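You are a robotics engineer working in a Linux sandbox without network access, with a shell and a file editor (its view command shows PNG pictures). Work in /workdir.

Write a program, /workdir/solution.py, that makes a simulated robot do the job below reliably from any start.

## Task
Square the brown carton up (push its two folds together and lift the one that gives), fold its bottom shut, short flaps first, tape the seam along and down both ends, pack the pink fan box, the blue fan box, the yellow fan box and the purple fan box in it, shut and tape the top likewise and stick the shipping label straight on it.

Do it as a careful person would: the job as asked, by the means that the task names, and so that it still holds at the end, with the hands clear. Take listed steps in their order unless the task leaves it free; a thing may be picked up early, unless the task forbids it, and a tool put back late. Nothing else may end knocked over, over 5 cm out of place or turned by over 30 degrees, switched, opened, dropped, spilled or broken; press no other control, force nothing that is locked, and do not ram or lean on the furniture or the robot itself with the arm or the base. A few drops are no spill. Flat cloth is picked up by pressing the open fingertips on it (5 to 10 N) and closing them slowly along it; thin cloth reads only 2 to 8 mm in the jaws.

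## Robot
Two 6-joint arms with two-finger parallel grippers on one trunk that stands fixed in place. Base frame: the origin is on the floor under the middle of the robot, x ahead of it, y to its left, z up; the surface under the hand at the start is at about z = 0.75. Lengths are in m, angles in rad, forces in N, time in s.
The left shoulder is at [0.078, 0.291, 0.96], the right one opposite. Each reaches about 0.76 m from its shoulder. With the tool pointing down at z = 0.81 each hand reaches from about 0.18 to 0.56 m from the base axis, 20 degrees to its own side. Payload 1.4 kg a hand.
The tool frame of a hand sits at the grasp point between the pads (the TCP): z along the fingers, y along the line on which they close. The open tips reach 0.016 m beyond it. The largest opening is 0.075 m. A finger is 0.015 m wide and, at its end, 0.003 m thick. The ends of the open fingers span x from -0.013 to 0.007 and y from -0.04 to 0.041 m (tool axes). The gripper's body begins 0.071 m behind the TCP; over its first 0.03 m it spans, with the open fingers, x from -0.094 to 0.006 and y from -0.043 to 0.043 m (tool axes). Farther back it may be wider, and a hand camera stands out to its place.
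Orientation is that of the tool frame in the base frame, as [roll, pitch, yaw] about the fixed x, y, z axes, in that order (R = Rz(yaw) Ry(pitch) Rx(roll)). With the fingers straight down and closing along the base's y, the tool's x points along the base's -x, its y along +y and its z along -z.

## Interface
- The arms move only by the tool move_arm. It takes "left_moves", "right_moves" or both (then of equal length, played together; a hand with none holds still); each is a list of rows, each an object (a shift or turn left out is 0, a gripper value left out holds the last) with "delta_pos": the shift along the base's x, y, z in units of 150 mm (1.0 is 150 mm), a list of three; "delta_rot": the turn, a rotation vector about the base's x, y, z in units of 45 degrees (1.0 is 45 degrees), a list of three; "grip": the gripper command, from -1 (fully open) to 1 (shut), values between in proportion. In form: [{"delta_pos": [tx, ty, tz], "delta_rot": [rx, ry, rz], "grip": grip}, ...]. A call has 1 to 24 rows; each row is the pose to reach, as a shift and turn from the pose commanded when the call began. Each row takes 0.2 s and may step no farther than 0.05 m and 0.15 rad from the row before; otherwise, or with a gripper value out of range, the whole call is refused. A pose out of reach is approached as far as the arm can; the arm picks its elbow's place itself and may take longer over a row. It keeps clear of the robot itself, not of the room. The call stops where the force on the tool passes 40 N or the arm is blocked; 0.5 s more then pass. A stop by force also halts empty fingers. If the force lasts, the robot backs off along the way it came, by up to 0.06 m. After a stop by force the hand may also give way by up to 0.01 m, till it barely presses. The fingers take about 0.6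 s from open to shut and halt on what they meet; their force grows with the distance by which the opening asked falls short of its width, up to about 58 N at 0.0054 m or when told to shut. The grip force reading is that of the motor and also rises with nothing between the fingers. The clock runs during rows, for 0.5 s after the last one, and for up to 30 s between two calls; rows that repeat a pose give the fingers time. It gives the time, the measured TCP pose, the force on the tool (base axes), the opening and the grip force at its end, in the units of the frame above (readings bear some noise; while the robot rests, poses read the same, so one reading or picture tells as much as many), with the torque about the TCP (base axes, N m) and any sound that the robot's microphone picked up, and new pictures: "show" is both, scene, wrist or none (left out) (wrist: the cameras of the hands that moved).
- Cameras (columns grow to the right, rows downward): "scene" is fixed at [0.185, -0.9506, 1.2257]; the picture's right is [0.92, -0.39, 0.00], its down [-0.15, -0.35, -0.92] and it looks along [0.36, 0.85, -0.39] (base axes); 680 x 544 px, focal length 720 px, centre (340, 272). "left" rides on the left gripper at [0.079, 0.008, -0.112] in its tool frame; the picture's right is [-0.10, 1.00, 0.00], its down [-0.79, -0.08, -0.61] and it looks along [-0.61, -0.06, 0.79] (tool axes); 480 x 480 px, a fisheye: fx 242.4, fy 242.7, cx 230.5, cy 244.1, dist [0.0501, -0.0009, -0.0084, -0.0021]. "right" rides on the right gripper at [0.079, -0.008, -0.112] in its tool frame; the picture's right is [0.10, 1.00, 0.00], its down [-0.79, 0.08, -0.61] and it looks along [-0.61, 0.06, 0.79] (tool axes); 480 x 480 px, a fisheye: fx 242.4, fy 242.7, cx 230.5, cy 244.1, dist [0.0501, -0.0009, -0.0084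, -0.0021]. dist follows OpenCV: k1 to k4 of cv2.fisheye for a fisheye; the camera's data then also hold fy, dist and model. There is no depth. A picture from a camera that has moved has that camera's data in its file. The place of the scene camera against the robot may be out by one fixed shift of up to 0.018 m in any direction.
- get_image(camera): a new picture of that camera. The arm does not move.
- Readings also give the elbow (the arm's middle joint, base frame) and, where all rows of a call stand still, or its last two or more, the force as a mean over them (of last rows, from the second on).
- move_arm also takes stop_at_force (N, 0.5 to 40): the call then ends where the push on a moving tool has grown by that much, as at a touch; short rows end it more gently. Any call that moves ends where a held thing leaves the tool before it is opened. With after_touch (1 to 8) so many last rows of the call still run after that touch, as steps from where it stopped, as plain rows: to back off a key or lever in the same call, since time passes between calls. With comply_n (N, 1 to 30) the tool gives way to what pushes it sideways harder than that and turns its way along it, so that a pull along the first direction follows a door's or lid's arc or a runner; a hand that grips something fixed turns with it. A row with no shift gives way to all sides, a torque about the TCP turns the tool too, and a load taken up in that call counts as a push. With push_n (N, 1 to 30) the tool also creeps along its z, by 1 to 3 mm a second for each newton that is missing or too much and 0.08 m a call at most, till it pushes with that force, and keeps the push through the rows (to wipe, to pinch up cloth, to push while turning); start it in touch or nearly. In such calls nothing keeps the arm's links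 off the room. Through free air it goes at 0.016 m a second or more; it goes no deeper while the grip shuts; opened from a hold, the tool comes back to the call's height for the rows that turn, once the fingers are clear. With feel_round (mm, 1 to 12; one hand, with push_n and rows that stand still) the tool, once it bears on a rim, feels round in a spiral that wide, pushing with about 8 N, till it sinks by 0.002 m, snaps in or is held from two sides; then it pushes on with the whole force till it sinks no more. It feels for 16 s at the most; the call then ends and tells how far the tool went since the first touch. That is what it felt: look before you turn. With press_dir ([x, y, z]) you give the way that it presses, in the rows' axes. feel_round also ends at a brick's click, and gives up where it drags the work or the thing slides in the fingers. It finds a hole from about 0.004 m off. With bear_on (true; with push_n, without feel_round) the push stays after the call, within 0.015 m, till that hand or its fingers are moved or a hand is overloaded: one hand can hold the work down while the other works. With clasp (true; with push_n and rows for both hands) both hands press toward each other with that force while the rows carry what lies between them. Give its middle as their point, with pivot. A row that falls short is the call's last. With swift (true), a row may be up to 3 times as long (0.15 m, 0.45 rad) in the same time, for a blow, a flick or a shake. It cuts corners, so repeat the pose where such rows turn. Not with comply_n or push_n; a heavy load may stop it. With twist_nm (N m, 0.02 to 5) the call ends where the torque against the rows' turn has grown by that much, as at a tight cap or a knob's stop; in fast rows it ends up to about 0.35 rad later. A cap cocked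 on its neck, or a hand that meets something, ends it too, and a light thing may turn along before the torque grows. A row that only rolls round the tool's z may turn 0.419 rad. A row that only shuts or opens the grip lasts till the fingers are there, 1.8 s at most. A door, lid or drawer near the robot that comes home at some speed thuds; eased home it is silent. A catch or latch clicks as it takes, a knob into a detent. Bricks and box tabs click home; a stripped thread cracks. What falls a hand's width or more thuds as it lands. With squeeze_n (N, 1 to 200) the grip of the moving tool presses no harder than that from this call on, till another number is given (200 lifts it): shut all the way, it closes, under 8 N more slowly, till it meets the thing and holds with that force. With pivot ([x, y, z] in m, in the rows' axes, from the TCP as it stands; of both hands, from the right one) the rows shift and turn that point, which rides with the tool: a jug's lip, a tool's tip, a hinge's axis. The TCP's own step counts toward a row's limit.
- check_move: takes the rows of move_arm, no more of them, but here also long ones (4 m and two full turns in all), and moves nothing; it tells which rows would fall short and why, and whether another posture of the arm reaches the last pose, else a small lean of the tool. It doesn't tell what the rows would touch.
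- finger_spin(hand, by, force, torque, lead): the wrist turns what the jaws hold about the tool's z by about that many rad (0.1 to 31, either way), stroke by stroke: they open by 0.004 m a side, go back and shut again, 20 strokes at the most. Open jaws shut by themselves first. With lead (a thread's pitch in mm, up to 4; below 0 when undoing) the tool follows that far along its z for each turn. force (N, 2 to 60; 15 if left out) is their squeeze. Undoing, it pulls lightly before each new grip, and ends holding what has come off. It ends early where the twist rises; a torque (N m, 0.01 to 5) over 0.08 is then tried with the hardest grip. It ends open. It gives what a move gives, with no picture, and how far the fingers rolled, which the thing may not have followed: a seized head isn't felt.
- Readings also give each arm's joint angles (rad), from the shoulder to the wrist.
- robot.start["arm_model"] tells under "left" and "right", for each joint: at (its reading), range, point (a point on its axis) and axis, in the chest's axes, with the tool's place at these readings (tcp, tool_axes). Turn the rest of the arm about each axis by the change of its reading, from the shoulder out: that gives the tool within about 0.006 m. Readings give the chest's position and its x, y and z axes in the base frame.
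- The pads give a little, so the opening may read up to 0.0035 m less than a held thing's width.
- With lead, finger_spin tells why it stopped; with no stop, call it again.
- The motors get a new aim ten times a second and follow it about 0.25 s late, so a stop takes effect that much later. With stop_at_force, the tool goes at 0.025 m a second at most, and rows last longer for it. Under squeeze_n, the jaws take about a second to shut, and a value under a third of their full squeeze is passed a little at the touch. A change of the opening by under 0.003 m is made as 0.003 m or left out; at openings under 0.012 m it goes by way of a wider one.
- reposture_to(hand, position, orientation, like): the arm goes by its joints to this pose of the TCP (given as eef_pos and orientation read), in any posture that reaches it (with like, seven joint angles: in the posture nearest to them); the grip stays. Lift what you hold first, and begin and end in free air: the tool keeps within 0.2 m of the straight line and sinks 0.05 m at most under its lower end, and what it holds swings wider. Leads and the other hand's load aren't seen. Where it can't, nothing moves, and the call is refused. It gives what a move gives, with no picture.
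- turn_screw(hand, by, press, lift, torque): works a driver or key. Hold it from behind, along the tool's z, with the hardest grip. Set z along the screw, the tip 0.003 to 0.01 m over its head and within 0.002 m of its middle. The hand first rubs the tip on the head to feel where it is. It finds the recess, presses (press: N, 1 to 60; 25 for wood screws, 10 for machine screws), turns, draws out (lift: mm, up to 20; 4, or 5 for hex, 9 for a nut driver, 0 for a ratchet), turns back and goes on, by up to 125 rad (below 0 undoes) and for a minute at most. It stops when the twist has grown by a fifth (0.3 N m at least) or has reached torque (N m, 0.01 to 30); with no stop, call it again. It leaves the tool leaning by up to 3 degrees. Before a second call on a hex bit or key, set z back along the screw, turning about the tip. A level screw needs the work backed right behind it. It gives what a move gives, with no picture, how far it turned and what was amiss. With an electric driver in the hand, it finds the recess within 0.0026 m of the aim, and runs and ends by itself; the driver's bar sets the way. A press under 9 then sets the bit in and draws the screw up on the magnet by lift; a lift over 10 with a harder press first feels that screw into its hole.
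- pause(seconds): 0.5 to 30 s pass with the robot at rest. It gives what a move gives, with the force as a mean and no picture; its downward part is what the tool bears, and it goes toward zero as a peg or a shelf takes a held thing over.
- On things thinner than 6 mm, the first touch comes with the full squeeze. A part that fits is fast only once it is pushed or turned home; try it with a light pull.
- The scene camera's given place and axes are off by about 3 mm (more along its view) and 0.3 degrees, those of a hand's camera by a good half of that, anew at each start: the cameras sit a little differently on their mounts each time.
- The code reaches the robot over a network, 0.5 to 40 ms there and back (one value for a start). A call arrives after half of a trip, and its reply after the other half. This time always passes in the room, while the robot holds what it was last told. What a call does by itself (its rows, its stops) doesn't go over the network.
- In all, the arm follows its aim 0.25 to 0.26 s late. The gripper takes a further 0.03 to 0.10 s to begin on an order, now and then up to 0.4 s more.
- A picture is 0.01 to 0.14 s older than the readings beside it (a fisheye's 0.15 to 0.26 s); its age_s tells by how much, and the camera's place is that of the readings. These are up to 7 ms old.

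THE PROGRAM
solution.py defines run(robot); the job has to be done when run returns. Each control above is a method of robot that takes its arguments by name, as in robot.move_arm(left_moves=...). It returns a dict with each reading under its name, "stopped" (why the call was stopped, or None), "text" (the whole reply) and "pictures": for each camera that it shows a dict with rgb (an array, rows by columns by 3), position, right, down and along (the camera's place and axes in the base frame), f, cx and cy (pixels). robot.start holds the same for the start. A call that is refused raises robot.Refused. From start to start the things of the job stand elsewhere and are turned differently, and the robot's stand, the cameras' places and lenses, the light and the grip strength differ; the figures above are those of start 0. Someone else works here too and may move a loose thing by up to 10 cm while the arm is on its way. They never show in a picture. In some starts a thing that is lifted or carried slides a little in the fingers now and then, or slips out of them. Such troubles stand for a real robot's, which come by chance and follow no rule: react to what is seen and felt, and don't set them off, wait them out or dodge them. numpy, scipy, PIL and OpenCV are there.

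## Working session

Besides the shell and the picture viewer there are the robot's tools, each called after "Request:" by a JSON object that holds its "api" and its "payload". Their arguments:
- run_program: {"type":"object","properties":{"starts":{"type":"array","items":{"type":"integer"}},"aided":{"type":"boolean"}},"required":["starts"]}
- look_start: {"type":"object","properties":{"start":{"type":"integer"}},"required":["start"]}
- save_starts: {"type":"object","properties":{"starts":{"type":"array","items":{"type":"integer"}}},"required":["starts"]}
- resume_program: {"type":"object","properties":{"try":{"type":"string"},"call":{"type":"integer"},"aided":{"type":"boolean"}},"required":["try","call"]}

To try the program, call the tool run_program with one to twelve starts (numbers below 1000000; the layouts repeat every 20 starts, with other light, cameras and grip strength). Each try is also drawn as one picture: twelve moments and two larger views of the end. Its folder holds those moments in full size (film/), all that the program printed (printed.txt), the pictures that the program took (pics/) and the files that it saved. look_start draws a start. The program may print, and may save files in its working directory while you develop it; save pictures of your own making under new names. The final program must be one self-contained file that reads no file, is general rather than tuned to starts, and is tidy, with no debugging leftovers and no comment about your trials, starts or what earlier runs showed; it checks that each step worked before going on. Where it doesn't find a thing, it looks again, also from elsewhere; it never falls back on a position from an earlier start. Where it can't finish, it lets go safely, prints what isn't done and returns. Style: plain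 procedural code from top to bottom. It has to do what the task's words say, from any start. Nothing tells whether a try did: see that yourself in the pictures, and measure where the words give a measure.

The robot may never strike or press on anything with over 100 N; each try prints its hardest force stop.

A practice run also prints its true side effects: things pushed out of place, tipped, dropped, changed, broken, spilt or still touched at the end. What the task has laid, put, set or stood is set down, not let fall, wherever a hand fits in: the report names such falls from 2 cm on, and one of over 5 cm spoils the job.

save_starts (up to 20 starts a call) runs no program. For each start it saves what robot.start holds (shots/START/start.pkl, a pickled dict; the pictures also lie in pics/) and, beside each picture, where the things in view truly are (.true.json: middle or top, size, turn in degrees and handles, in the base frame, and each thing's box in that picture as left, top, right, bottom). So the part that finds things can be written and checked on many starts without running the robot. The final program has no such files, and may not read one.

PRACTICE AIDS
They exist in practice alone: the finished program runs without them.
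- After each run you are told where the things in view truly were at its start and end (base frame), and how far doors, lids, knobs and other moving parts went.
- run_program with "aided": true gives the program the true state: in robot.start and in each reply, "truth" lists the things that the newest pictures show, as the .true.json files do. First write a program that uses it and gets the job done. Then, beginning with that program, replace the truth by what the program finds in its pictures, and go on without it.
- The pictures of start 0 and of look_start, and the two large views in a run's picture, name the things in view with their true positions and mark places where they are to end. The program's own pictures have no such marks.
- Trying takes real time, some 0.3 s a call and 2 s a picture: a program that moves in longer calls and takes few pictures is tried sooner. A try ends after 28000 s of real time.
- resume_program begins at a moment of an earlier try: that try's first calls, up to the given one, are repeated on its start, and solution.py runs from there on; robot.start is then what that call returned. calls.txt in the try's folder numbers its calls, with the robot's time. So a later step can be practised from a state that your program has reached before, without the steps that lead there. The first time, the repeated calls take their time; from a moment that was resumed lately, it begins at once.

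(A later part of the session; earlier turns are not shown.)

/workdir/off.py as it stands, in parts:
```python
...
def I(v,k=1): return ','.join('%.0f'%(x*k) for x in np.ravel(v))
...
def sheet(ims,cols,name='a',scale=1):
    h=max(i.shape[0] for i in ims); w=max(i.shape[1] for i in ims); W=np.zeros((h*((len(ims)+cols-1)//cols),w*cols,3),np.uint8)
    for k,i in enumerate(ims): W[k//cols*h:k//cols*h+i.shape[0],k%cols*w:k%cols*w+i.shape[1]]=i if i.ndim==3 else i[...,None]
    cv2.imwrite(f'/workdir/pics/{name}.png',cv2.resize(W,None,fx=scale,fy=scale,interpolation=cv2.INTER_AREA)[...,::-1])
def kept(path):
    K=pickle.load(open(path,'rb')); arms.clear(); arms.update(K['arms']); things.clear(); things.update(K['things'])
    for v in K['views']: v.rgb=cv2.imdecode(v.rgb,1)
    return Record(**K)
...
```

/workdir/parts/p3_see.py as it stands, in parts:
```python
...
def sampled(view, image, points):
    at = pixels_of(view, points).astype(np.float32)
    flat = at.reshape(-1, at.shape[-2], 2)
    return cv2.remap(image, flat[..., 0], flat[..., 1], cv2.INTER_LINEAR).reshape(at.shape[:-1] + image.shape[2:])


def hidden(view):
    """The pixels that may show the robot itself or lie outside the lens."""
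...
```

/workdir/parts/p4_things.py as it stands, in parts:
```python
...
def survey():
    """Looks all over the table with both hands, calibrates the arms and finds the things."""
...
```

Request:
{"api": "run_program", "payload": {"starts": [10,11,12,13,14,15,16,17,18,19], "aided": true}}

```text
start 10: the program ran to its end; ended at 116 s after 47 calls; force stops 0; side effects: none; picture: runs/037_start10/film.png
truly, at the start (base frame, m): brown carton middle [0.421, -0.031, 0.752], turned -96.0 degrees; pink fan box middle [0.337, 0.195, 0.77], turned 4.0 degrees; brown carton inside top [0.376, -0.027, 0.838], turned -96.0 degrees; blue fan box middle [0.51, 0.236, 0.77], turned 23.0 degrees; yellow fan box middle [0.634, 0.054, 0.77], turned -28.0 degrees; purple fan box middle [0.65, 0.192, 0.77], turned 79.0 degrees; shipping label middle [0.716, -0.307, 0.825], turned -120.0 degrees; brown carton back bottom flap middle [0.31, -0.191, 0.762], turned to 0.0 degrees (shut 90.0, open 0.0); brown carton front bottom flap middle [0.327, -0.022, 0.752], turned to 0.0 degrees (shut 90.0, open 0.0); brown carton left bottom flap middle [0.335, 0.013, 0.759], turned to 0.0 degrees (shut 90.0, open 0.0); brown carton right bottom flap middle [0.311, -0.226, 0.755], turned to -0.0 degrees (shut 90.0, open 0.0); brown carton back wall middle [0.404, -0.2, 0.762], turned to 178.0 degrees (shut 90.0, open 0.0); brown carton left wall middle [0.424, 0.004, 0.759], turned to 2.0 degrees (shut 90.0, open 0.0); brown carton back top flap middle [0.497, -0.209, 0.762], turned to 0.0 degrees (shut 90.0, open 0.0); brown carton front top flap middle [0.514, -0.04, 0.752], turned to 0.0 degrees (shut 90.0, open 0.0); brown carton left top flap middle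 [0.514, -0.005, 0.759], turned to 0.0 degrees (shut 90.0, open 0.0)
truly, at the end (base frame, m): brown carton middle [0.421, -0.031, 0.752], turned -96.0 degrees; pink fan box middle [0.337, 0.195, 0.77], turned 4.0 degrees; brown carton inside top [0.376, -0.027, 0.838], turned -96.0 degrees; blue fan box middle [0.51, 0.236, 0.77], turned 23.0 degrees; yellow fan box middle [0.634, 0.054, 0.77], turned -28.0 degrees; purple fan box middle [0.65, 0.192, 0.77], turned 79.0 degrees; shipping label middle [0.716, -0.307, 0.825], turned -120.0 degrees; red tape gun middle [0.473, -0.44, 0.779], turned -2.0 degrees; small pink plug middle [0.325, -0.664, 0.754], turned 0.0 degrees; small black plug middle [0.369, -0.664, 0.754], turned 0.0 degrees; brown carton right bottom flap middle [0.311, -0.226, 0.755], turned to -0.0 degrees (shut 90.0, open 0.0); small white plug middle [0.413, -0.664, 0.754], turned 0.0 degrees; brown carton right wall middle [0.4, -0.235, 0.755], turned to 2.0 degrees (shut 90.0, open 0.0); brown carton back bottom flap middle [0.31, -0.191, 0.762], turned to 0.0 degrees (shut 90.0, open 0.0); small purple plug middle [0.457, -0.664, 0.754], turned 0.0 degrees; brown carton back wall middle [0.404, -0.2, 0.762], turned to 178.0 degrees (shut 90.0, open 0.0)
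truly, parts that move: brown carton back bottom flap turns from 90 (shut) to 0 (open) degrees: 0 at the start, 0 to 0 on the way, 0 at the end; brown carton front bottom flap turns from 90 (shut) to 0 (open) degrees: 0 at the start, 0 to 0 on the way, 0 at the end; brown carton left bottom flap turns from 90 (shut) to 0 (open) degrees: 0 at the start, 0 to 0 on the way, 0 at the end; brown carton right bottom flap turns from 90 (shut) to 0 (open) degrees: -0 at the start, -0 to -0 on the way, -0 at the end; brown carton back wall turns from 90 (shut) to 0 (open) degrees: 178 at the start, 178 to 178 on the way, 178 at the end; brown carton left wall turns from 90 (shut) to 0 (open) degrees: 2 at the start, 2 to 2 on the way, 2 at the end; brown carton back top flap turns from 90 (shut) to 0 (open) degrees: 0 at the start, 0 to 0 on the way, 0 at the end; brown carton front top flap turns from 90 (shut) to 0 (open) degrees: 0 at the start, 0 to 0 on the way, 0 at the end

start 11: the program ran to its end; ended at 118 s after 47 calls; force stops 0; side effects: none; picture: runs/037_start11/film.png
truly, at the start (base frame, m): brown carton middle [0.409, 0.025, 0.752], turned -57.0 degrees; pink fan box middle [0.342, 0.241, 0.77], turned 30.0 degrees; brown carton inside top [0.371, 0.001, 0.838], turned -57.0 degrees; blue fan box middle [0.366, 0.363, 0.77], turned -3.0 degrees; yellow fan box middle [0.632, 0.202, 0.77], turned -143.0 degrees; purple fan box middle [0.509, 0.319, 0.77], turned 3.0 degrees; shipping label middle [0.743, -0.209, 0.825], turned -74.0 degrees; brown carton left bottom flap middle [0.314, 0.006, 0.759], turned to 0.0 degrees (shut 90.0, open 0.0); brown carton front bottom flap middle [0.33, -0.026, 0.752], turned to 0.0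 degrees (shut 90.0, open 0.0); brown carton left wall middle [0.39, 0.055, 0.759], turned to 2.0 degrees (shut 90.0, open 0.0); brown carton back bottom flap middle [0.422, -0.168, 0.762], turned to 0.0 degrees (shut 90.0, open 0.0); brown carton back wall middle [0.501, -0.118, 0.762], turned to 178.0 degrees (shut 90.0, open 0.0); brown carton left top flap middle [0.466, 0.103, 0.759], turned to 0.0 degrees (shut 90.0, open 0.0); brown carton front top flap middle [0.488, 0.076, 0.752], turned to 0.0 degrees (shut 90.0, open 0.0); brown carton back top flap middle [0.58, -0.067, 0.762], turned to 0.0 degrees (shut 90.0, open 0.0); red tape gun middle [0.468, -0.391, 0.779], turned 24.0 degrees
truly, at the end (base frame, m): brown carton middle [0.409, 0.025, 0.752], turned -57.0 degrees; pink fan box middle [0.342, 0.241, 0.77], turned 30.0 degrees; brown carton inside top [0.371, 0.001, 0.838], turned -57.0 degrees; blue fan box middle [0.366, 0.363, 0.77], turned -3.0 degrees; yellow fan box middle [0.632, 0.202, 0.77], turned -143.0 degrees; purple fan box middle [0.509, 0.319, 0.77], turned 3.0 degrees; shipping label middle [0.743, -0.209, 0.825], turned -74.0 degrees; small pink plug middle [0.325, -0.614, 0.754], turned 0.0 degrees; red tape gun middle [0.468, -0.391, 0.779], turned 24.0 degrees; small black plug middle [0.369, -0.614, 0.754], turned 0.0 degrees; small white plug middle [0.413, -0.614, 0.754], turned 0.0 degrees; small purple plug middle [0.457, -0.614, 0.754], turned 0.0 degrees; brown carton right bottom flap middle [0.444, -0.196, 0.755], turned to -0.0 degrees (shut 90.0, open 0.0); brown carton back bottom flap middle [0.422, -0.168, 0.762], turned to 0.0 degrees (shut 90.0, open 0.0); white test fan middle [0.598, -0.61, 0.804], turned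 -180.0 degrees; brown carton back wall middle [0.501, -0.118, 0.762], turned to 178.0 degrees (shut 90.0, open 0.0)
truly, parts that move: brown carton left bottom flap turns from 90 (shut) to 0 (open) degrees: 0 at the start, 0 to 0 on the way, 0 at the end; brown carton front bottom flap turns from 90 (shut) to 0 (open) degrees: 0 at the start, 0 to 0 on the way, 0 at the end; brown carton left wall turns from 90 (shut) to 0 (open) degrees: 2 at the start, 2 to 2 on the way, 2 at the end; brown carton back bottom flap turns from 90 (shut) to 0 (open) degrees: 0 at the start, 0 to 0 on the way, 0 at the end; brown carton back wall turns from 90 (shut) to 0 (open) degrees: 178 at the start, 178 to 178 on the way, 178 at the end; brown carton left top flap turns from 90 (shut) to 0 (open) degrees: 0 at the start, 0 to 0 on the way, 0 at the end; brown carton front top flap turns from 90 (shut) to 0 (open) degrees: 0 at the start, 0 to 0 on the way, 0 at the end; brown carton back top flap turns from 90 (shut) to 0 (open) degrees: 0 at the start, 0 to 0 on the way, 0 at the end

start 12: the program ran to its end; ended at 118 s after 47 calls; force stops 0; side effects: none; picture: runs/037_start12/film.png
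truly, at the start (base frame, m): brown carton middle [0.317, -0.084, 0.752], turned -86.0 degrees; pink fan box middle [0.533, 0.001, 0.77], turned -136.0 degrees; brown carton inside top [0.273, -0.087, 0.838], turned -86.0 degrees; blue fan box middle [0.269, 0.178, 0.77], turned -11.0 degrees; yellow fan box middle [0.519, -0.176, 0.77], turned 111.0 degrees; purple fan box middle [0.45, 0.177, 0.77], turned 40.0 degrees; shipping label middle [0.598, -0.394, 0.825], turned -85.0 degrees; brown carton left wall middle [0.315, -0.049, 0.759], turned to 2.0 degrees (shut 90.0, open 0.0); red tape gun middle [0.354, -0.534, 0.779], turned 22.0 degrees; brown carton left bottom flap middle [0.225, -0.055, 0.759], turned to 0.0 degrees (shut 90.0, open 0.0); brown carton front bottom flap middle [0.224, -0.09, 0.752], turned to 0.0 degrees (shut 90.0, open 0.0); brown carton left top flap middle [0.405, -0.044, 0.759], turned to 0.0 degrees (shut 90.0, open 0.0); brown carton front top flap middle [0.411, -0.079, 0.752], turned to 0.0 degrees (shut 90.0, open 0.0); brown carton right bottom flap middle [0.24, -0.294, 0.755], turned to -0.0 degrees (shut 90.0, open 0.0); brown carton back bottom flap middle [0.234, -0.26, 0.762], turned to 0.0 degrees (shut 90.0, open 0.0); brown carton back wall middle [0.328, -0.254, 0.762], turned to 178.0 degrees (shut 90.0, open 0.0)
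truly, at the end (base frame, m): brown carton middle [0.317, -0.084, 0.752], turned -86.0 degrees; pink fan box middle [0.533, 0.001, 0.77], turned -136.0 degrees; brown carton inside top [0.273, -0.087, 0.838], turned -86.0 degrees; blue fan box middle [0.269, 0.178, 0.77], turned -11.0 degrees; yellow fan box middle [0.519, -0.176, 0.77], turned 111.0 degrees; purple fan box middle [0.45, 0.177, 0.77], turned 40.0 degrees; shipping label middle [0.598, -0.394, 0.825], turned -85.0 degrees; red tape gun middle [0.354, -0.534, 0.779], turned 22.0 degrees; brown carton right bottom flap middle [0.24, -0.294, 0.755], turned to -0.0 degrees (shut 90.0, open 0.0); brown carton back bottom flap middle [0.234, -0.26, 0.762], turned to 0.0 degrees (shut 90.0, open 0.0); brown carton back wall middle [0.328, -0.254, 0.762], turned to 178.0 degrees (shut 90.0, open 0.0); brown carton back top flap middle [0.421, -0.248, 0.762], turned to 0.0 degrees (shut 90.0, open 0.0); small black plug middle [0.269, -0.764, 0.754], turned 0.0 degrees; small white plug middle [0.313, -0.764, 0.754], turned 0.0 degrees; small pink plug middle [0.225, -0.764, 0.754], turned 0.0 degrees; small purple plug middle [0.357, -0.764, 0.754], turned 0.0 degrees
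truly, parts that move: brown carton left wall turns from 90 (shut) to 0 (open) degrees: 2 at the start, 2 to 2 on the way, 2 at the end; brown carton left bottom flap turns from 90 (shut) to 0 (open) degrees: 0 at the start, 0 to 0 on the way, 0 at the end; brown carton front bottom flap turns from 90 (shut) to 0 (open) degrees: 0 at the start, 0 to 0 on the way, 0 at the end; brown carton left top flap turns from 90 (shut) to 0 (open) degrees: 0 at the start, 0 to 0 on the way, 0 at the end; brown carton front top flap turns from 90 (shut) to 0 (open) degrees: 0 at the start, 0 to 0 on the way, 0 at the end; brown carton right bottom flap turns from 90 (shut) to 0 (open) degrees: -0 at the start, -0 to -0 on the way, -0 at the end; brown carton back bottom flap turns from 90 (shut) to 0 (open) degrees: 0 at the start, 0 to 0 on the way, 0 at the end; brown carton back wall turns from 90 (shut) to 0 (open) degrees: 178 at the start, 178 to 178 on the way, 178 at the end

start 13: the program ran to its end; ended at 118 s after 47 calls; force stops 0; side effects: none; picture: runs/037_start13/film.png
truly, at the start (base frame, m): brown carton middle [0.343, -0.151, 0.752], turned -102.0 degrees; pink fan box middle [0.369, 0.044, 0.77], turned -9.0 degrees; brown carton inside top [0.299, -0.142, 0.838], turned -102.0 degrees; blue fan box middle [0.404, 0.143, 0.77], turned -7.0 degrees; yellow fan box middle [0.589, -0.082, 0.77], turned -64.0 degrees; purple fan box middle [0.556, 0.098, 0.77], turned 167.0 degrees; shipping label middle [0.64, -0.422, 0.825], turned -95.0 degrees; brown carton left wall middle [0.35, -0.117, 0.759], turned to 2.0 degrees (shut 90.0, open 0.0); brown carton back wall middle [0.308, -0.317, 0.762], turned to 178.0 degrees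 (shut 90.0, open 0.0); brown carton front top flap middle [0.434, -0.17, 0.752], turned to 0.0 degrees (shut 90.0, open 0.0); brown carton front bottom flap middle [0.251, -0.132, 0.752], turned to 0.0 degrees (shut 90.0, open 0.0); brown carton left top flap middle [0.438, -0.135, 0.759], turned to 0.0 degrees (shut 90.0, open 0.0); brown carton left bottom flap middle [0.262, -0.098, 0.759], turned to 0.0 degrees (shut 90.0, open 0.0); brown carton back top flap middle [0.4, -0.336, 0.762], turned to 0.0 degrees (shut 90.0, open 0.0); brown carton back bottom flap middle [0.216, -0.298, 0.762], turned to 0.0 degrees (shut 90.0, open 0.0); red tape gun middle [0.407, -0.541, 0.779], turned -2.0 degrees
truly, at the end (base frame, m): pink fan box middle [0.369, 0.044, 0.77], turned -9.0 degrees; blue fan box middle [0.404, 0.143, 0.77], turned -7.0 degrees; yellow fan box middle [0.589, -0.082, 0.77], turned -64.0 degrees; purple fan box middle [0.556, 0.098, 0.77], turned 167.0 degrees; shipping label middle [0.64, -0.422, 0.825], turned -95.0 degrees; brown carton back wall middle [0.308, -0.317, 0.762], turned to 178.0 degrees (shut 90.0, open 0.0); red tape gun middle [0.407, -0.541, 0.779], turned -2.0 degrees; brown carton back bottom flap middle [0.216, -0.298, 0.762], turned to 0.0 degrees (shut 90.0, open 0.0); brown carton back top flap middle [0.4, -0.336, 0.762], turned to 0.0 degrees (shut 90.0, open 0.0); brown carton front bottom flap middle [0.251, -0.132, 0.752], turned to 0.0 degrees (shut 90.0, open 0.0); brown carton front top flap middle [0.434, -0.17, 0.752], turned to 0.0 degrees (shut 90.0, open 0.0); brown carton left wall middle [0.35, -0.117, 0.759], turned to 2.0 degrees (shut 90.0, open 0.0); brown carton left bottom flap middle [0.262,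 -0.098, 0.759], turned to 0.0 degrees (shut 90.0, open 0.0); brown carton left top flap middle [0.438, -0.135, 0.759], turned to 0.0 degrees (shut 90.0, open 0.0); small pink plug middle [0.275, -0.814, 0.754], turned 0.0 degrees; small black plug middle [0.319, -0.814, 0.754], turned 0.0 degrees
truly, parts that move: brown carton left wall turns from 90 (shut) to 0 (open) degrees: 2 at the start, 2 to 2 on the way, 2 at the end; brown carton back wall turns from 90 (shut) to 0 (open) degrees: 178 at the start, 178 to 178 on the way, 178 at the end; brown carton front top flap turns from 90 (shut) to 0 (open) degrees: 0 at the start, 0 to 0 on the way, 0 at the end; brown carton front bottom flap turns from 90 (shut) to 0 (open) degrees: 0 at the start, 0 to 0 on the way, 0 at the end; brown carton left top flap turns from 90 (shut) to 0 (open) degrees: 0 at the start, 0 to 0 on the way, 0 at the end; brown carton left bottom flap turns from 90 (shut) to 0 (open) degrees: 0 at the start, 0 to 0 on the way, 0 at the end; brown carton back top flap turns from 90 (shut) to 0 (open) degrees: 0 at the start, 0 to 0 on the way, 0 at the end; brown carton back bottom flap turns from 90 (shut) to 0 (open) degrees: 0 at the start, 0 to 0 on the way, 0 at the end

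start 14: the program ran to its end; ended at 117 s after 47 calls; force stops 0; side effects: none; picture: runs/037_start14/film.png
truly, at the start (base frame, m): brown carton middle [0.472, -0.019, 0.752], turned -83.0 degrees; pink fan box middle [0.435, 0.195, 0.77], turned 2.0 degrees; brown carton inside top [0.428, -0.024, 0.838], turned -83.0 degrees; blue fan box middle [0.435, 0.285, 0.77], turned -3.0 degrees; yellow fan box middle [0.69, 0.085, 0.77], turned -109.0 degrees; purple fan box middle [0.594, 0.232, 0.77], turned 20.0 degrees; shipping label middle [0.73, -0.28, 0.825], turned -90.0 degrees; brown carton left bottom flap middle [0.378, 0.005, 0.759], turned to 0.0 degrees (shut 90.0, open 0.0); brown carton left wall middle [0.468, 0.016, 0.759], turned to 2.0 degrees (shut 90.0, open 0.0); brown carton front bottom flap middle [0.379, -0.03, 0.752], turned to 0.0 degrees (shut 90.0, open 0.0); red tape gun middle [0.509, -0.426, 0.779], turned 10.0 degrees; small pink plug middle [0.375, -0.664, 0.754], turned 0.0 degrees; brown carton back bottom flap middle [0.399, -0.199, 0.762], turned to 0.0 degrees (shut 90.0, open 0.0); small black plug middle [0.419, -0.664, 0.754], turned 0.0 degrees; brown carton left top flap middle [0.557, 0.027, 0.759], turned to 0.0 degrees (shut 90.0, open 0.0); small white plug middle [0.463, -0.664, 0.754], turned 0.0 degrees
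truly, at the end (base frame, m): brown carton middle [0.472, -0.019, 0.752], turned -83.0 degrees; pink fan box middle [0.435, 0.195, 0.77], turned 2.0 degrees; blue fan box middle [0.435, 0.285, 0.77], turned -3.0 degrees; yellow fan box middle [0.69, 0.085, 0.77], turned -109.0 degrees; purple fan box middle [0.594, 0.232, 0.77], turned 20.0 degrees; shipping label middle [0.73, -0.28, 0.825], turned -90.0 degrees; red tape gun middle [0.509, -0.426, 0.779], turned 10.0 degrees; small pink plug middle [0.375, -0.664, 0.754], turned 0.0 degrees; brown carton right bottom flap middle [0.407, -0.233, 0.755], turned to -0.0 degrees (shut 90.0, open 0.0); small black plug middle [0.419, -0.664, 0.754], turned 0.0 degrees; brown carton back bottom flap middle [0.399, -0.199, 0.762], turned to 0.0 degrees (shut 90.0, open 0.0); small white plug middle [0.463, -0.664, 0.754], turned 0.0 degrees; small purple plug middle [0.507, -0.664, 0.754], turned 0.0 degrees; brown carton back wall middle [0.492, -0.188, 0.762], turned to 178.0 degrees (shut 90.0, open 0.0)
truly, parts that move: brown carton left bottom flap turns from 90 (shut) to 0 (open) degrees: 0 at the start, 0 to 0 on the way, 0 at the end; brown carton left wall turns from 90 (shut) to 0 (open) degrees: 2 at the start, 2 to 2 on the way, 2 at the end; brown carton front bottom flap turns from 90 (shut) to 0 (open) degrees: 0 at the start, 0 to 0 on the way, 0 at the end; brown carton back bottom flap turns from 90 (shut) to 0 (open) degrees: 0 at the start, 0 to 0 on the way, 0 at the end; brown carton left top flap turns from 90 (shut) to 0 (open) degrees: 0 at the start, 0 to 0 on the way, 0 at the end; brown carton back wall turns from 90 (shut) to 0 (open) degrees: 178 at the start, 178 to 178 on the way, 178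 at the end; brown carton front top flap turns from 90 (shut) to 0 (open) degrees: 0 at the start, 0 to 0 on the way, 0 at the end; brown carton back top flap turns from 90 (shut) to 0 (open) degrees: 0 at the start, 0 to 0 on the way, 0 at the end

start 15: the program ran to its end; ended at 117 s after 47 calls; force stops 0; side effects: none; picture: runs/037_start15/film.png
truly, at the start (base frame, m): brown carton middle [0.475, 0.055, 0.752], turned -90.0 degrees; pink fan box middle [0.405, 0.237, 0.77], turned -152.0 degrees; brown carton inside top [0.43, 0.055, 0.838], turned -90.0 degrees; blue fan box middle [0.446, 0.362, 0.77], turned 12.0 degrees; yellow fan box middle [0.711, 0.179, 0.77], turned 86.0 degrees; purple fan box middle [0.664, 0.316, 0.77], turned -2.0 degrees; shipping label middle [0.73, -0.23, 0.825], turned -90.0 degrees; brown carton back bottom flap middle [0.381, -0.115, 0.762], turned to 0.0 degrees (shut 90.0, open 0.0); brown carton front bottom flap middle [0.381, 0.055, 0.752], turned to 0.0 degrees (shut 90.0, open 0.0); brown carton left bottom flap middle [0.385, 0.09, 0.759], turned to 0.0 degrees (shut 90.0, open 0.0); brown carton back wall middle [0.475, -0.115, 0.762], turned to 178.0 degrees (shut 90.0, open 0.0); brown carton left wall middle [0.475, 0.09, 0.759], turned to 2.0 degrees (shut 90.0, open 0.0); brown carton back top flap middle [0.569, -0.115, 0.762], turned to 0.0 degrees (shut 90.0, open 0.0); brown carton front top flap middle [0.569, 0.055, 0.752], turned to 0.0 degrees (shut 90.0, open 0.0); brown carton left top flap middle [0.565, 0.09, 0.759], turned to 0.0 degrees (shut 90.0, open 0.0); red tape gun middle [0.509, -0.376, 0.779], turned 10.0 degrees
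truly, at the end (base frame, m): brown carton middle [0.475, 0.055, 0.752], turned -90.0 degrees; pink fan box middle [0.405, 0.237, 0.77], turned -152.0 degrees; brown carton inside top [0.43, 0.055, 0.838], turned -90.0 degrees; blue fan box middle [0.446, 0.362, 0.77], turned 12.0 degrees; yellow fan box middle [0.711, 0.179, 0.77], turned 86.0 degrees; purple fan box middle [0.664, 0.316, 0.77], turned -2.0 degrees; shipping label middle [0.73, -0.23, 0.825], turned -90.0 degrees; small pink plug middle [0.375, -0.614, 0.754], turned 0.0 degrees; small black plug middle [0.419, -0.614, 0.754], turned 0.0 degrees; small white plug middle [0.463, -0.614, 0.754], turned 0.0 degrees; red tape gun middle [0.509, -0.376, 0.779], turned 10.0 degrees; small purple plug middle [0.507, -0.614, 0.754], turned 0.0 degrees; brown carton right bottom flap middle [0.385, -0.15, 0.755], turned to -0.0 degrees (shut 90.0, open 0.0); brown carton back bottom flap middle [0.381, -0.115, 0.762], turned to 0.0 degrees (shut 90.0, open 0.0); brown carton right wall middle [0.475, -0.15, 0.755], turned to 2.0 degrees (shut 90.0, open 0.0)
truly, parts that move: brown carton back bottom flap turns from 90 (shut) to 0 (open) degrees: 0 at the start, 0 to 0 on the way, 0 at the end; brown carton front bottom flap turns from 90 (shut) to 0 (open) degrees: 0 at the start, 0 to 0 on the way, 0 at the end; brown carton left bottom flap turns from 90 (shut) to 0 (open) degrees: 0 at the start, 0 to 0 on the way, 0 at the end; brown carton back wall turns from 90 (shut) to 0 (open) degrees: 178 at the start, 178 to 178 on the way, 178 at the end; brown carton left wall turns from 90 (shut) to 0 (open) degrees: 2 at the start, 2 to 2 on the way, 2 at the end; brown carton back top flap turns from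 90 (shut) to 0 (open) degrees: 0 at the start, 0 to 0 on the way, 0 at the end; brown carton front top flap turns from 90 (shut) to 0 (open) degrees: 0 at the start, 0 to 0 on the way, 0 at the end; brown carton left top flap turns from 90 (shut) to 0 (open) degrees: 0 at the start, 0 to 0 on the way, 0 at the end

start 16: the program ran to its end; ended at 118 s after 47 calls; force stops 0; side effects: none; picture: runs/037_start16/film.png
truly, at the start (base frame, m): brown carton middle [0.392, -0.031, 0.752], turned -96.0 degrees; pink fan box middle [0.234, 0.123, 0.77], turned 5.0 degrees; brown carton inside top [0.348, -0.026, 0.838], turned -96.0 degrees; blue fan box middle [0.281, 0.211, 0.77], turned 10.0 degrees; yellow fan box middle [0.47, 0.161, 0.77], turned -6.0 degrees; purple fan box middle [0.513, 0.243, 0.77], turned -8.0 degrees; shipping label middle [0.605, -0.375, 0.825], turned -66.0 degrees; brown carton front bottom flap middle [0.299, -0.021, 0.752], turned to 0.0 degrees (shut 90.0, open 0.0); brown carton back bottom flap middle [0.281, -0.19, 0.762], turned to 0.0 degrees (shut 90.0, open 0.0); brown carton left bottom flap middle [0.306, 0.013, 0.759], turned to 0.0 degrees (shut 90.0, open 0.0); brown carton back wall middle [0.375, -0.2, 0.762], turned to 178.0 degrees (shut 90.0, open 0.0); brown carton left wall middle [0.396, 0.004, 0.759], turned to 2.0 degrees (shut 90.0, open 0.0); brown carton front top flap middle [0.485, -0.04, 0.752], turned to 0.0 degrees (shut 90.0, open 0.0); brown carton back top flap middle [0.468, -0.209, 0.762], turned to 0.0 degrees (shut 90.0, open 0.0); brown carton left top flap middle [0.485, -0.005, 0.759], turned to 0.0 degrees (shut 90.0, open 0.0); carton leaflet middle [0.671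, -0.037, 0.883], turned -95.0 degrees
truly, at the end (base frame, m): brown carton middle [0.392, -0.031, 0.752], turned -96.0 degrees; pink fan box middle [0.234, 0.123, 0.77], turned 5.0 degrees; brown carton inside top [0.348, -0.026, 0.838], turned -96.0 degrees; blue fan box middle [0.281, 0.211, 0.77], turned 10.0 degrees; yellow fan box middle [0.47, 0.161, 0.77], turned -6.0 degrees; purple fan box middle [0.513, 0.243, 0.77], turned -8.0 degrees; shipping label middle [0.605, -0.375, 0.825], turned -66.0 degrees; red tape gun middle [0.32, -0.449, 0.779], turned 11.0 degrees; brown carton right bottom flap middle [0.282, -0.225, 0.755], turned to -0.0 degrees (shut 90.0, open 0.0); brown carton right wall middle [0.371, -0.235, 0.755], turned to 2.0 degrees (shut 90.0, open 0.0); brown carton back bottom flap middle [0.281, -0.19, 0.762], turned to 0.0 degrees (shut 90.0, open 0.0); brown carton back wall middle [0.375, -0.2, 0.762], turned to 178.0 degrees (shut 90.0, open 0.0); small black plug middle [0.269, -0.714, 0.754], turned 0.0 degrees; small white plug middle [0.313, -0.714, 0.754], turned 0.0 degrees; small pink plug middle [0.225, -0.714, 0.754], turned 0.0 degrees; brown carton right top flap middle [0.461, -0.244, 0.755], turned to -0.0 degrees (shut 90.0, open 0.0)
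truly, parts that move: brown carton front bottom flap turns from 90 (shut) to 0 (open) degrees: 0 at the start, 0 to 0 on the way, 0 at the end; brown carton back bottom flap turns from 90 (shut) to 0 (open) degrees: 0 at the start, 0 to 0 on the way, 0 at the end; brown carton left bottom flap turns from 90 (shut) to 0 (open) degrees: 0 at the start, 0 to 0 on the way, 0 at the end; brown carton back wall turns from 90 (shut) to 0 (open) degrees: 178 at the start, 178 to 178 on the way, 178 at the end; brown carton left wall turns from 90 (shut) to 0 (open) degrees: 2 at the start, 2 to 2 on the way, 2 at the end; brown carton front top flap turns from 90 (shut) to 0 (open) degrees: 0 at the start, 0 to 0 on the way, 0 at the end; brown carton back top flap turns from 90 (shut) to 0 (open) degrees: 0 at the start, 0 to 0 on the way, 0 at the end; brown carton left top flap turns from 90 (shut) to 0 (open) degrees: 0 at the start, 0 to 0 on the way, 0 at the end

start 17: the program ran to its end; ended at 116 s after 47 calls; force stops 0; side effects: none; picture: runs/037_start17/film.png
truly, at the start (base frame, m): brown carton middle [0.421, -0.143, 0.752], turned -82.0 degrees; pink fan box middle [0.435, 0.083, 0.77], turned -5.0 degrees; brown carton inside top [0.377, -0.15, 0.838], turned -82.0 degrees; blue fan box middle [0.376, 0.214, 0.77], turned -5.0 degrees; yellow fan box middle [0.582, 0.151, 0.77], turned 157.0 degrees; purple fan box middle [0.635, -0.125, 0.77], turned -67.0 degrees; shipping label middle [0.713, -0.403, 0.825], turned -116.0 degrees; brown carton front bottom flap middle [0.328, -0.156, 0.752], turned to 0.0 degrees (shut 90.0, open 0.0); brown carton left bottom flap middle [0.327, -0.121, 0.759], turned to 0.0 degrees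 (shut 90.0, open 0.0); brown carton left wall middle [0.416, -0.108, 0.759], turned to 2.0 degrees (shut 90.0, open 0.0); brown carton back bottom flap middle [0.352, -0.325, 0.762], turned to 0.0 degrees (shut 90.0, open 0.0); brown carton back wall middle [0.445, -0.311, 0.762], turned to 178.0 degrees (shut 90.0, open 0.0); brown carton right bottom flap middle [0.361, -0.359, 0.755], turned to -0.0 degrees (shut 90.0, open 0.0); brown carton left top flap middle [0.505, -0.096, 0.759], turned to 0.0 degrees (shut 90.0, open 0.0); brown carton front top flap middle [0.514, -0.13, 0.752], turned to 0.0 degrees (shut 90.0, open 0.0); brown carton right wall middle [0.45, -0.346, 0.755], turned to 2.0 degrees (shut 90.0, open 0.0)
truly, at the end (base frame, m): brown carton middle [0.421, -0.143, 0.752], turned -82.0 degrees; pink fan box middle [0.435, 0.083, 0.77], turned -5.0 degrees; brown carton inside top [0.377, -0.15, 0.838], turned -82.0 degrees; blue fan box middle [0.376, 0.214, 0.77], turned -5.0 degrees; yellow fan box middle [0.582, 0.151, 0.77], turned 157.0 degrees; purple fan box middle [0.635, -0.125, 0.77], turned -67.0 degrees; shipping label middle [0.713, -0.403, 0.825], turned -116.0 degrees; brown carton right bottom flap middle [0.361, -0.359, 0.755], turned to -0.0 degrees (shut 90.0, open 0.0); brown carton back bottom flap middle [0.352, -0.325, 0.762], turned to 0.0 degrees (shut 90.0, open 0.0); red tape gun middle [0.443, -0.544, 0.779], turned 22.0 degrees; brown carton right wall middle [0.45, -0.346, 0.755], turned to 2.0 degrees (shut 90.0, open 0.0); brown carton back wall middle [0.445, -0.311, 0.762], turned to 178.0 degrees (shut 90.0, open 0.0); brown carton right top flap middle [0.539, -0.334, 0.755], turned to -0.0 degrees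 (shut 90.0, open 0.0); brown carton back top flap middle [0.538, -0.298, 0.762], turned to 0.0 degrees (shut 90.0, open 0.0); brown carton front bottom flap middle [0.328, -0.156, 0.752], turned to 0.0 degrees (shut 90.0, open 0.0); small pink plug middle [0.325, -0.764, 0.754], turned 0.0 degrees
truly, parts that move: brown carton front bottom flap turns from 90 (shut) to 0 (open) degrees: 0 at the start, 0 to 0 on the way, 0 at the end; brown carton left bottom flap turns from 90 (shut) to 0 (open) degrees: 0 at the start, 0 to 0 on the way, 0 at the end; brown carton left wall turns from 90 (shut) to 0 (open) degrees: 2 at the start, 2 to 2 on the way, 2 at the end; brown carton back bottom flap turns from 90 (shut) to 0 (open) degrees: 0 at the start, 0 to 0 on the way, 0 at the end; brown carton back wall turns from 90 (shut) to 0 (open) degrees: 178 at the start, 178 to 178 on the way, 178 at the end; brown carton right bottom flap turns from 90 (shut) to 0 (open) degrees: -0 at the start, -0 to -0 on the way, -0 at the end; brown carton left top flap turns from 90 (shut) to 0 (open) degrees: 0 at the start, 0 to 0 on the way, 0 at the end; brown carton front top flap turns from 90 (shut) to 0 (open) degrees: 0 at the start, 0 to 0 on the way, 0 at the end

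start 18: the program ran to its end; ended at 117 s after 47 calls; force stops 0; side effects: none; picture: runs/037_start18/film.png
truly, at the start (base frame, m): pink fan box middle [0.441, 0.166, 0.77], turned -164.0 degrees; brown carton inside top [0.46, -0.053, 0.838], turned -98.0 degrees; blue fan box middle [0.393, 0.29, 0.77], turned -27.0 degrees; yellow fan box middle [0.643, 0.158, 0.77], turned -1.0 degrees; purple fan box middle [0.604, 0.262, 0.77], turned -163.0 degrees; shipping label middle [0.75, -0.229, 0.825], turned -98.0 degrees; brown carton back bottom flap middle [0.388, -0.215, 0.762], turned to 0.0 degrees (shut 90.0, open 0.0); brown carton front bottom flap middle [0.411, -0.047, 0.752], turned to 0.0 degrees (shut 90.0, open 0.0); brown carton right bottom flap middle [0.388, -0.25, 0.755], turned to -0.0 degrees (shut 90.0, open 0.0); brown carton left bottom flap middle [0.42, -0.012, 0.759], turned to 0.0 degrees (shut 90.0, open 0.0); brown carton back wall middle [0.481, -0.228, 0.762], turned to 178.0 degrees (shut 90.0, open 0.0); brown carton right wall middle [0.477, -0.263, 0.755], turned to 2.0 degrees (shut 90.0, open 0.0); brown carton left wall middle [0.509, -0.025, 0.759], turned to 2.0 degrees (shut 90.0, open 0.0); brown carton back top flap middle [0.574, -0.24, 0.762], turned to 0.0 degrees (shut 90.0, open 0.0); brown carton front top flap middle [0.597, -0.072, 0.752], turned to 0.0 degrees (shut 90.0, open 0.0); brown carton right top flap middle [0.566, -0.275, 0.755], turned to -0.0 degrees (shut 90.0, open 0.0)
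truly, at the end (base frame, m): pink fan box middle [0.441, 0.166, 0.77], turned -164.0 degrees; blue fan box middle [0.393, 0.29, 0.77], turned -27.0 degrees; yellow fan box middle [0.643, 0.158, 0.77], turned -1.0 degrees; purple fan box middle [0.604, 0.262, 0.77], turned -163.0 degrees; shipping label middle [0.75, -0.229, 0.825], turned -98.0 degrees; brown carton right bottom flap middle [0.388, -0.25, 0.755], turned to -0.0 degrees (shut 90.0, open 0.0); small pink plug middle [0.375, -0.664, 0.754], turned 0.0 degrees; small black plug middle [0.419, -0.664, 0.754], turned 0.0 degrees; brown carton back bottom flap middle [0.388, -0.215, 0.762], turned to 0.0 degrees (shut 90.0, open 0.0); red tape gun middle [0.535, -0.464, 0.779], turned 27.0 degrees; brown carton right wall middle [0.477, -0.263, 0.755], turned to 2.0 degrees (shut 90.0, open 0.0); small white plug middle [0.463, -0.664, 0.754], turned 0.0 degrees; brown carton back wall middle [0.481, -0.228, 0.762], turned to 178.0 degrees (shut 90.0, open 0.0); small purple plug middle [0.507, -0.664, 0.754], turned 0.0 degrees; brown carton right top flap middle [0.566, -0.275, 0.755], turned to -0.0 degrees (shut 90.0, open 0.0); brown carton back top flap middle [0.574, -0.24, 0.762], turned to 0.0 degrees (shut 90.0, open 0.0)
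truly, parts that move: brown carton back bottom flap turns from 90 (shut) to 0 (open) degrees: 0 at the start, 0 to 0 on the way, 0 at the end; brown carton front bottom flap turns from 90 (shut) to 0 (open) degrees: 0 at the start, 0 to 0 on the way, 0 at the end; brown carton right bottom flap turns from 90 (shut) to 0 (open) degrees: -0 at the start, -0 to -0 on the way, -0 at the end; brown carton left bottom flap turns from 90 (shut) to 0 (open) degrees: 0 at the start, 0 to 0 on the way, 0 at the end; brown carton back wall turns from 90 (shut) to 0 (open) degrees: 178 at the start, 178 to 178 on the way, 178 at the end; brown carton right wall turns from 90 (shut) to 0 (open) degrees: 2 at the start, 2 to 2 on the way, 2 at the end; brown carton left wall turns from 90 (shut) to 0 (open) degrees: 2 at the start, 2 to 2 on the way, 2 at the end; brown carton back top flap turns from 90 (shut) to 0 (open) degrees: 0 at the start, 0 to 0 on the way, 0 at the end

start 19: the program ran to its end; ended at 117 s after 47 calls; force stops 0; side effects: none; picture: runs/037_start19/film.png
truly, at the start (base frame, m): pink fan box middle [0.282, 0.074, 0.77], turned 167.0 degrees; brown carton inside top [0.28, -0.095, 0.838], turned -90.0 degrees; blue fan box middle [0.254, 0.203, 0.77], turned 163.0 degrees; yellow fan box middle [0.529, -0.123, 0.77], turned 62.0 degrees; purple fan box middle [0.445, 0.185, 0.77], turned 3.0 degrees; shipping label middle [0.58, -0.38, 0.825], turned -90.0 degrees; brown carton back wall middle [0.325, -0.265, 0.762], turned to 178.0 degrees (shut 90.0, open 0.0); brown carton back top flap middle [0.419, -0.265, 0.762], turned to 0.0 degrees (shut 90.0, open 0.0); brown carton right wall middle [0.325, -0.3,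 0.755], turned to 2.0 degrees (shut 90.0, open 0.0); brown carton back bottom flap middle [0.231, -0.265, 0.762], turned to 0.0 degrees (shut 90.0, open 0.0); brown carton right top flap middle [0.415, -0.3, 0.755], turned to -0.0 degrees (shut 90.0, open 0.0); brown carton front top flap middle [0.419, -0.095, 0.752], turned to 0.0 degrees (shut 90.0, open 0.0); brown carton left wall middle [0.325, -0.06, 0.759], turned to 2.0 degrees (shut 90.0, open 0.0); brown carton left top flap middle [0.415, -0.06, 0.759], turned to 0.0 degrees (shut 90.0, open 0.0); brown carton right bottom flap middle [0.235, -0.3, 0.755], turned to -0.0 degrees (shut 90.0, open 0.0); brown carton front bottom flap middle [0.231, -0.095, 0.752], turned to 0.0 degrees (shut 90.0, open 0.0)
truly, at the end (base frame, m): pink fan box middle [0.282, 0.074, 0.77], turned 167.0 degrees; brown carton inside top [0.28, -0.095, 0.838], turned -90.0 degrees; blue fan box middle [0.254, 0.203, 0.77], turned 163.0 degrees; yellow fan box middle [0.529, -0.123, 0.77], turned 62.0 degrees; purple fan box middle [0.445, 0.185, 0.77], turned 3.0 degrees; shipping label middle [0.58, -0.38, 0.825], turned -90.0 degrees; red tape gun middle [0.359, -0.526, 0.779], turned 10.0 degrees; brown carton right bottom flap middle [0.235, -0.3, 0.755], turned to -0.0 degrees (shut 90.0, open 0.0); brown carton right wall middle [0.325, -0.3, 0.755], turned to 2.0 degrees (shut 90.0, open 0.0); brown carton back wall middle [0.325, -0.265, 0.762], turned to 178.0 degrees (shut 90.0, open 0.0); brown carton back bottom flap middle [0.231, -0.265, 0.762], turned to 0.0 degrees (shut 90.0, open 0.0); brown carton right top flap middle [0.415, -0.3, 0.755], turned to -0.0 degrees (shut 90.0, open 0.0); brown carton back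 top flap middle [0.419, -0.265, 0.762], turned to 0.0 degrees (shut 90.0, open 0.0); label feeder middle [0.606, -0.38, 0.787], turned -90.0 degrees; small black plug middle [0.269, -0.764, 0.754], turned 0.0 degrees; small white plug middle [0.313, -0.764, 0.754], turned 0.0 degrees
truly, parts that move: brown carton back wall turns from 90 (shut) to 0 (open) degrees: 178 at the start, 178 to 178 on the way, 178 at the end; brown carton back top flap turns from 90 (shut) to 0 (open) degrees: 0 at the start, 0 to 0 on the way, 0 at the end; brown carton right wall turns from 90 (shut) to 0 (open) degrees: 2 at the start, 2 to 2 on the way, 2 at the end; brown carton back bottom flap turns from 90 (shut) to 0 (open) degrees: 0 at the start, 0 to 0 on the way, 0 at the end; brown carton right top flap turns from 90 (shut) to 0 (open) degrees: -0 at the start, -0 to -0 on the way, -0 at the end; brown carton front top flap turns from 90 (shut) to 0 (open) degrees: 0 at the start, 0 to 0 on the way, 0 at the end; brown carton left wall turns from 90 (shut) to 0 (open) degrees: 2 at the start, 2 to 2 on the way, 2 at the end; brown carton left top flap turns from 90 (shut) to 0 (open) degrees: 0 at the start, 0 to 0 on the way, 0 at the end
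```

```bash
cd /workdir
cat >> off.py <<'EOF'
def surveyed(s): return kept(glob.glob(f'/workdir/runs/03[67]_start{s}/k*survey.pkl')[0])
def top_view(views,z,x0=.1,x1=.95,y0=-.85,y1=.55,cell=.004):
    g=np.stack(np.meshgrid(np.arange(x1,x0,-cell),np.arange(y1,y0,-cell),[z],indexing='ij'),-1)[:,:,0]
    A=np.array([np.where(sampled(v,np.float32(~hidden(v)),g)[...,None]>.9,sampled(v,v.rgb,g),np.nan) for v in views])
    import warnings; warnings.simplefilter('ignore')
    return np.nan_to_num(np.nanmedian(A,0)).astype(np.uint8)
EOF
rm -f pics/a.png; python3 - <<'EOF'
from off import *
ims=[]
for s in range(20):
    K=surveyed(s); T=K.T
    print(s,len(K.extra),*[n[:7]+' '+I(T[n]['centre'][:2],1000)+' %.0f'%T[n]['yaw'] for n in ('carton leaflet','small pink plug','white test fan') if n in T],[n for n in T if not any(w in n for w in ('flap','wall','fan','plug','label','carton','gun','inside'))] or '')
    if 'white test fan' in T and s==11: print(T['white test fan']['size'])
    ims.append(top_view(K.views,.765,cell=.005))
sheet(ims,4)
EOF
```

```text
0 6740 carton  734,-39 -89 small p 275,-764 0 white t 548,-760 -180 
1 4875 carton  714,10 -90 small p 225,-714 0 white t 498,-710 -180 
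2 4180 carton  765,49 -90 small p 275,-714 0 white t 548,-710 -180 
3 3740 carton  696,54 -91 small p 225,-664 0 white t 498,-660 -180 
4 4264 carton  867,45 -91 small p 375,-664 0 white t 648,-660 -180 
5 5202 small p 375,-814 0 white t 648,-810 -180 
6 3754 carton  693,74 -95 small p 275,-714 0 white t 548,-710 -180 
7 6065 carton  814,10 -90 small p 325,-714 0 white t 598,-710 -180 
8 4488 carton  817,76 -89 small p 325,-664 0 white t 598,-660 -180 
9 5800 carton  760,19 -92 small p 275,-714 0 white t 548,-710 -180 
10 4566 carton  814,60 -90 small p 325,-664 0 white t 598,-660 -180 
11 4196 carton  817,108 -91 small p 325,-614 0 white t 598,-610 -180 
[0.176, 0.062, 0.068]
12 5856 carton  712,-41 -91 small p 225,-764 0 white t 498,-760 -180 
13 6068 carton  761,-83 -89 small p 275,-814 0 white t 548,-810 -180 
14 4932 carton  864,60 -90 small p 375,-664 0 white t 648,-660 -180 
15 4252 carton  864,110 -90 small p 375,-614 0 white t 648,-610 -180 
16 4556 carton  671,-37 -95 small p 225,-714 0 white t 498,-710 -180 
17 5581 carton  805,-51 -87 small p 325,-764 0 white t 598,-760 -180 
18 3224 carton  872,122 -90 small p 375,-664 0 white t 648,-660 -180 
19 6691 carton  714,-40 -90 white t 498,-760 -180 
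```

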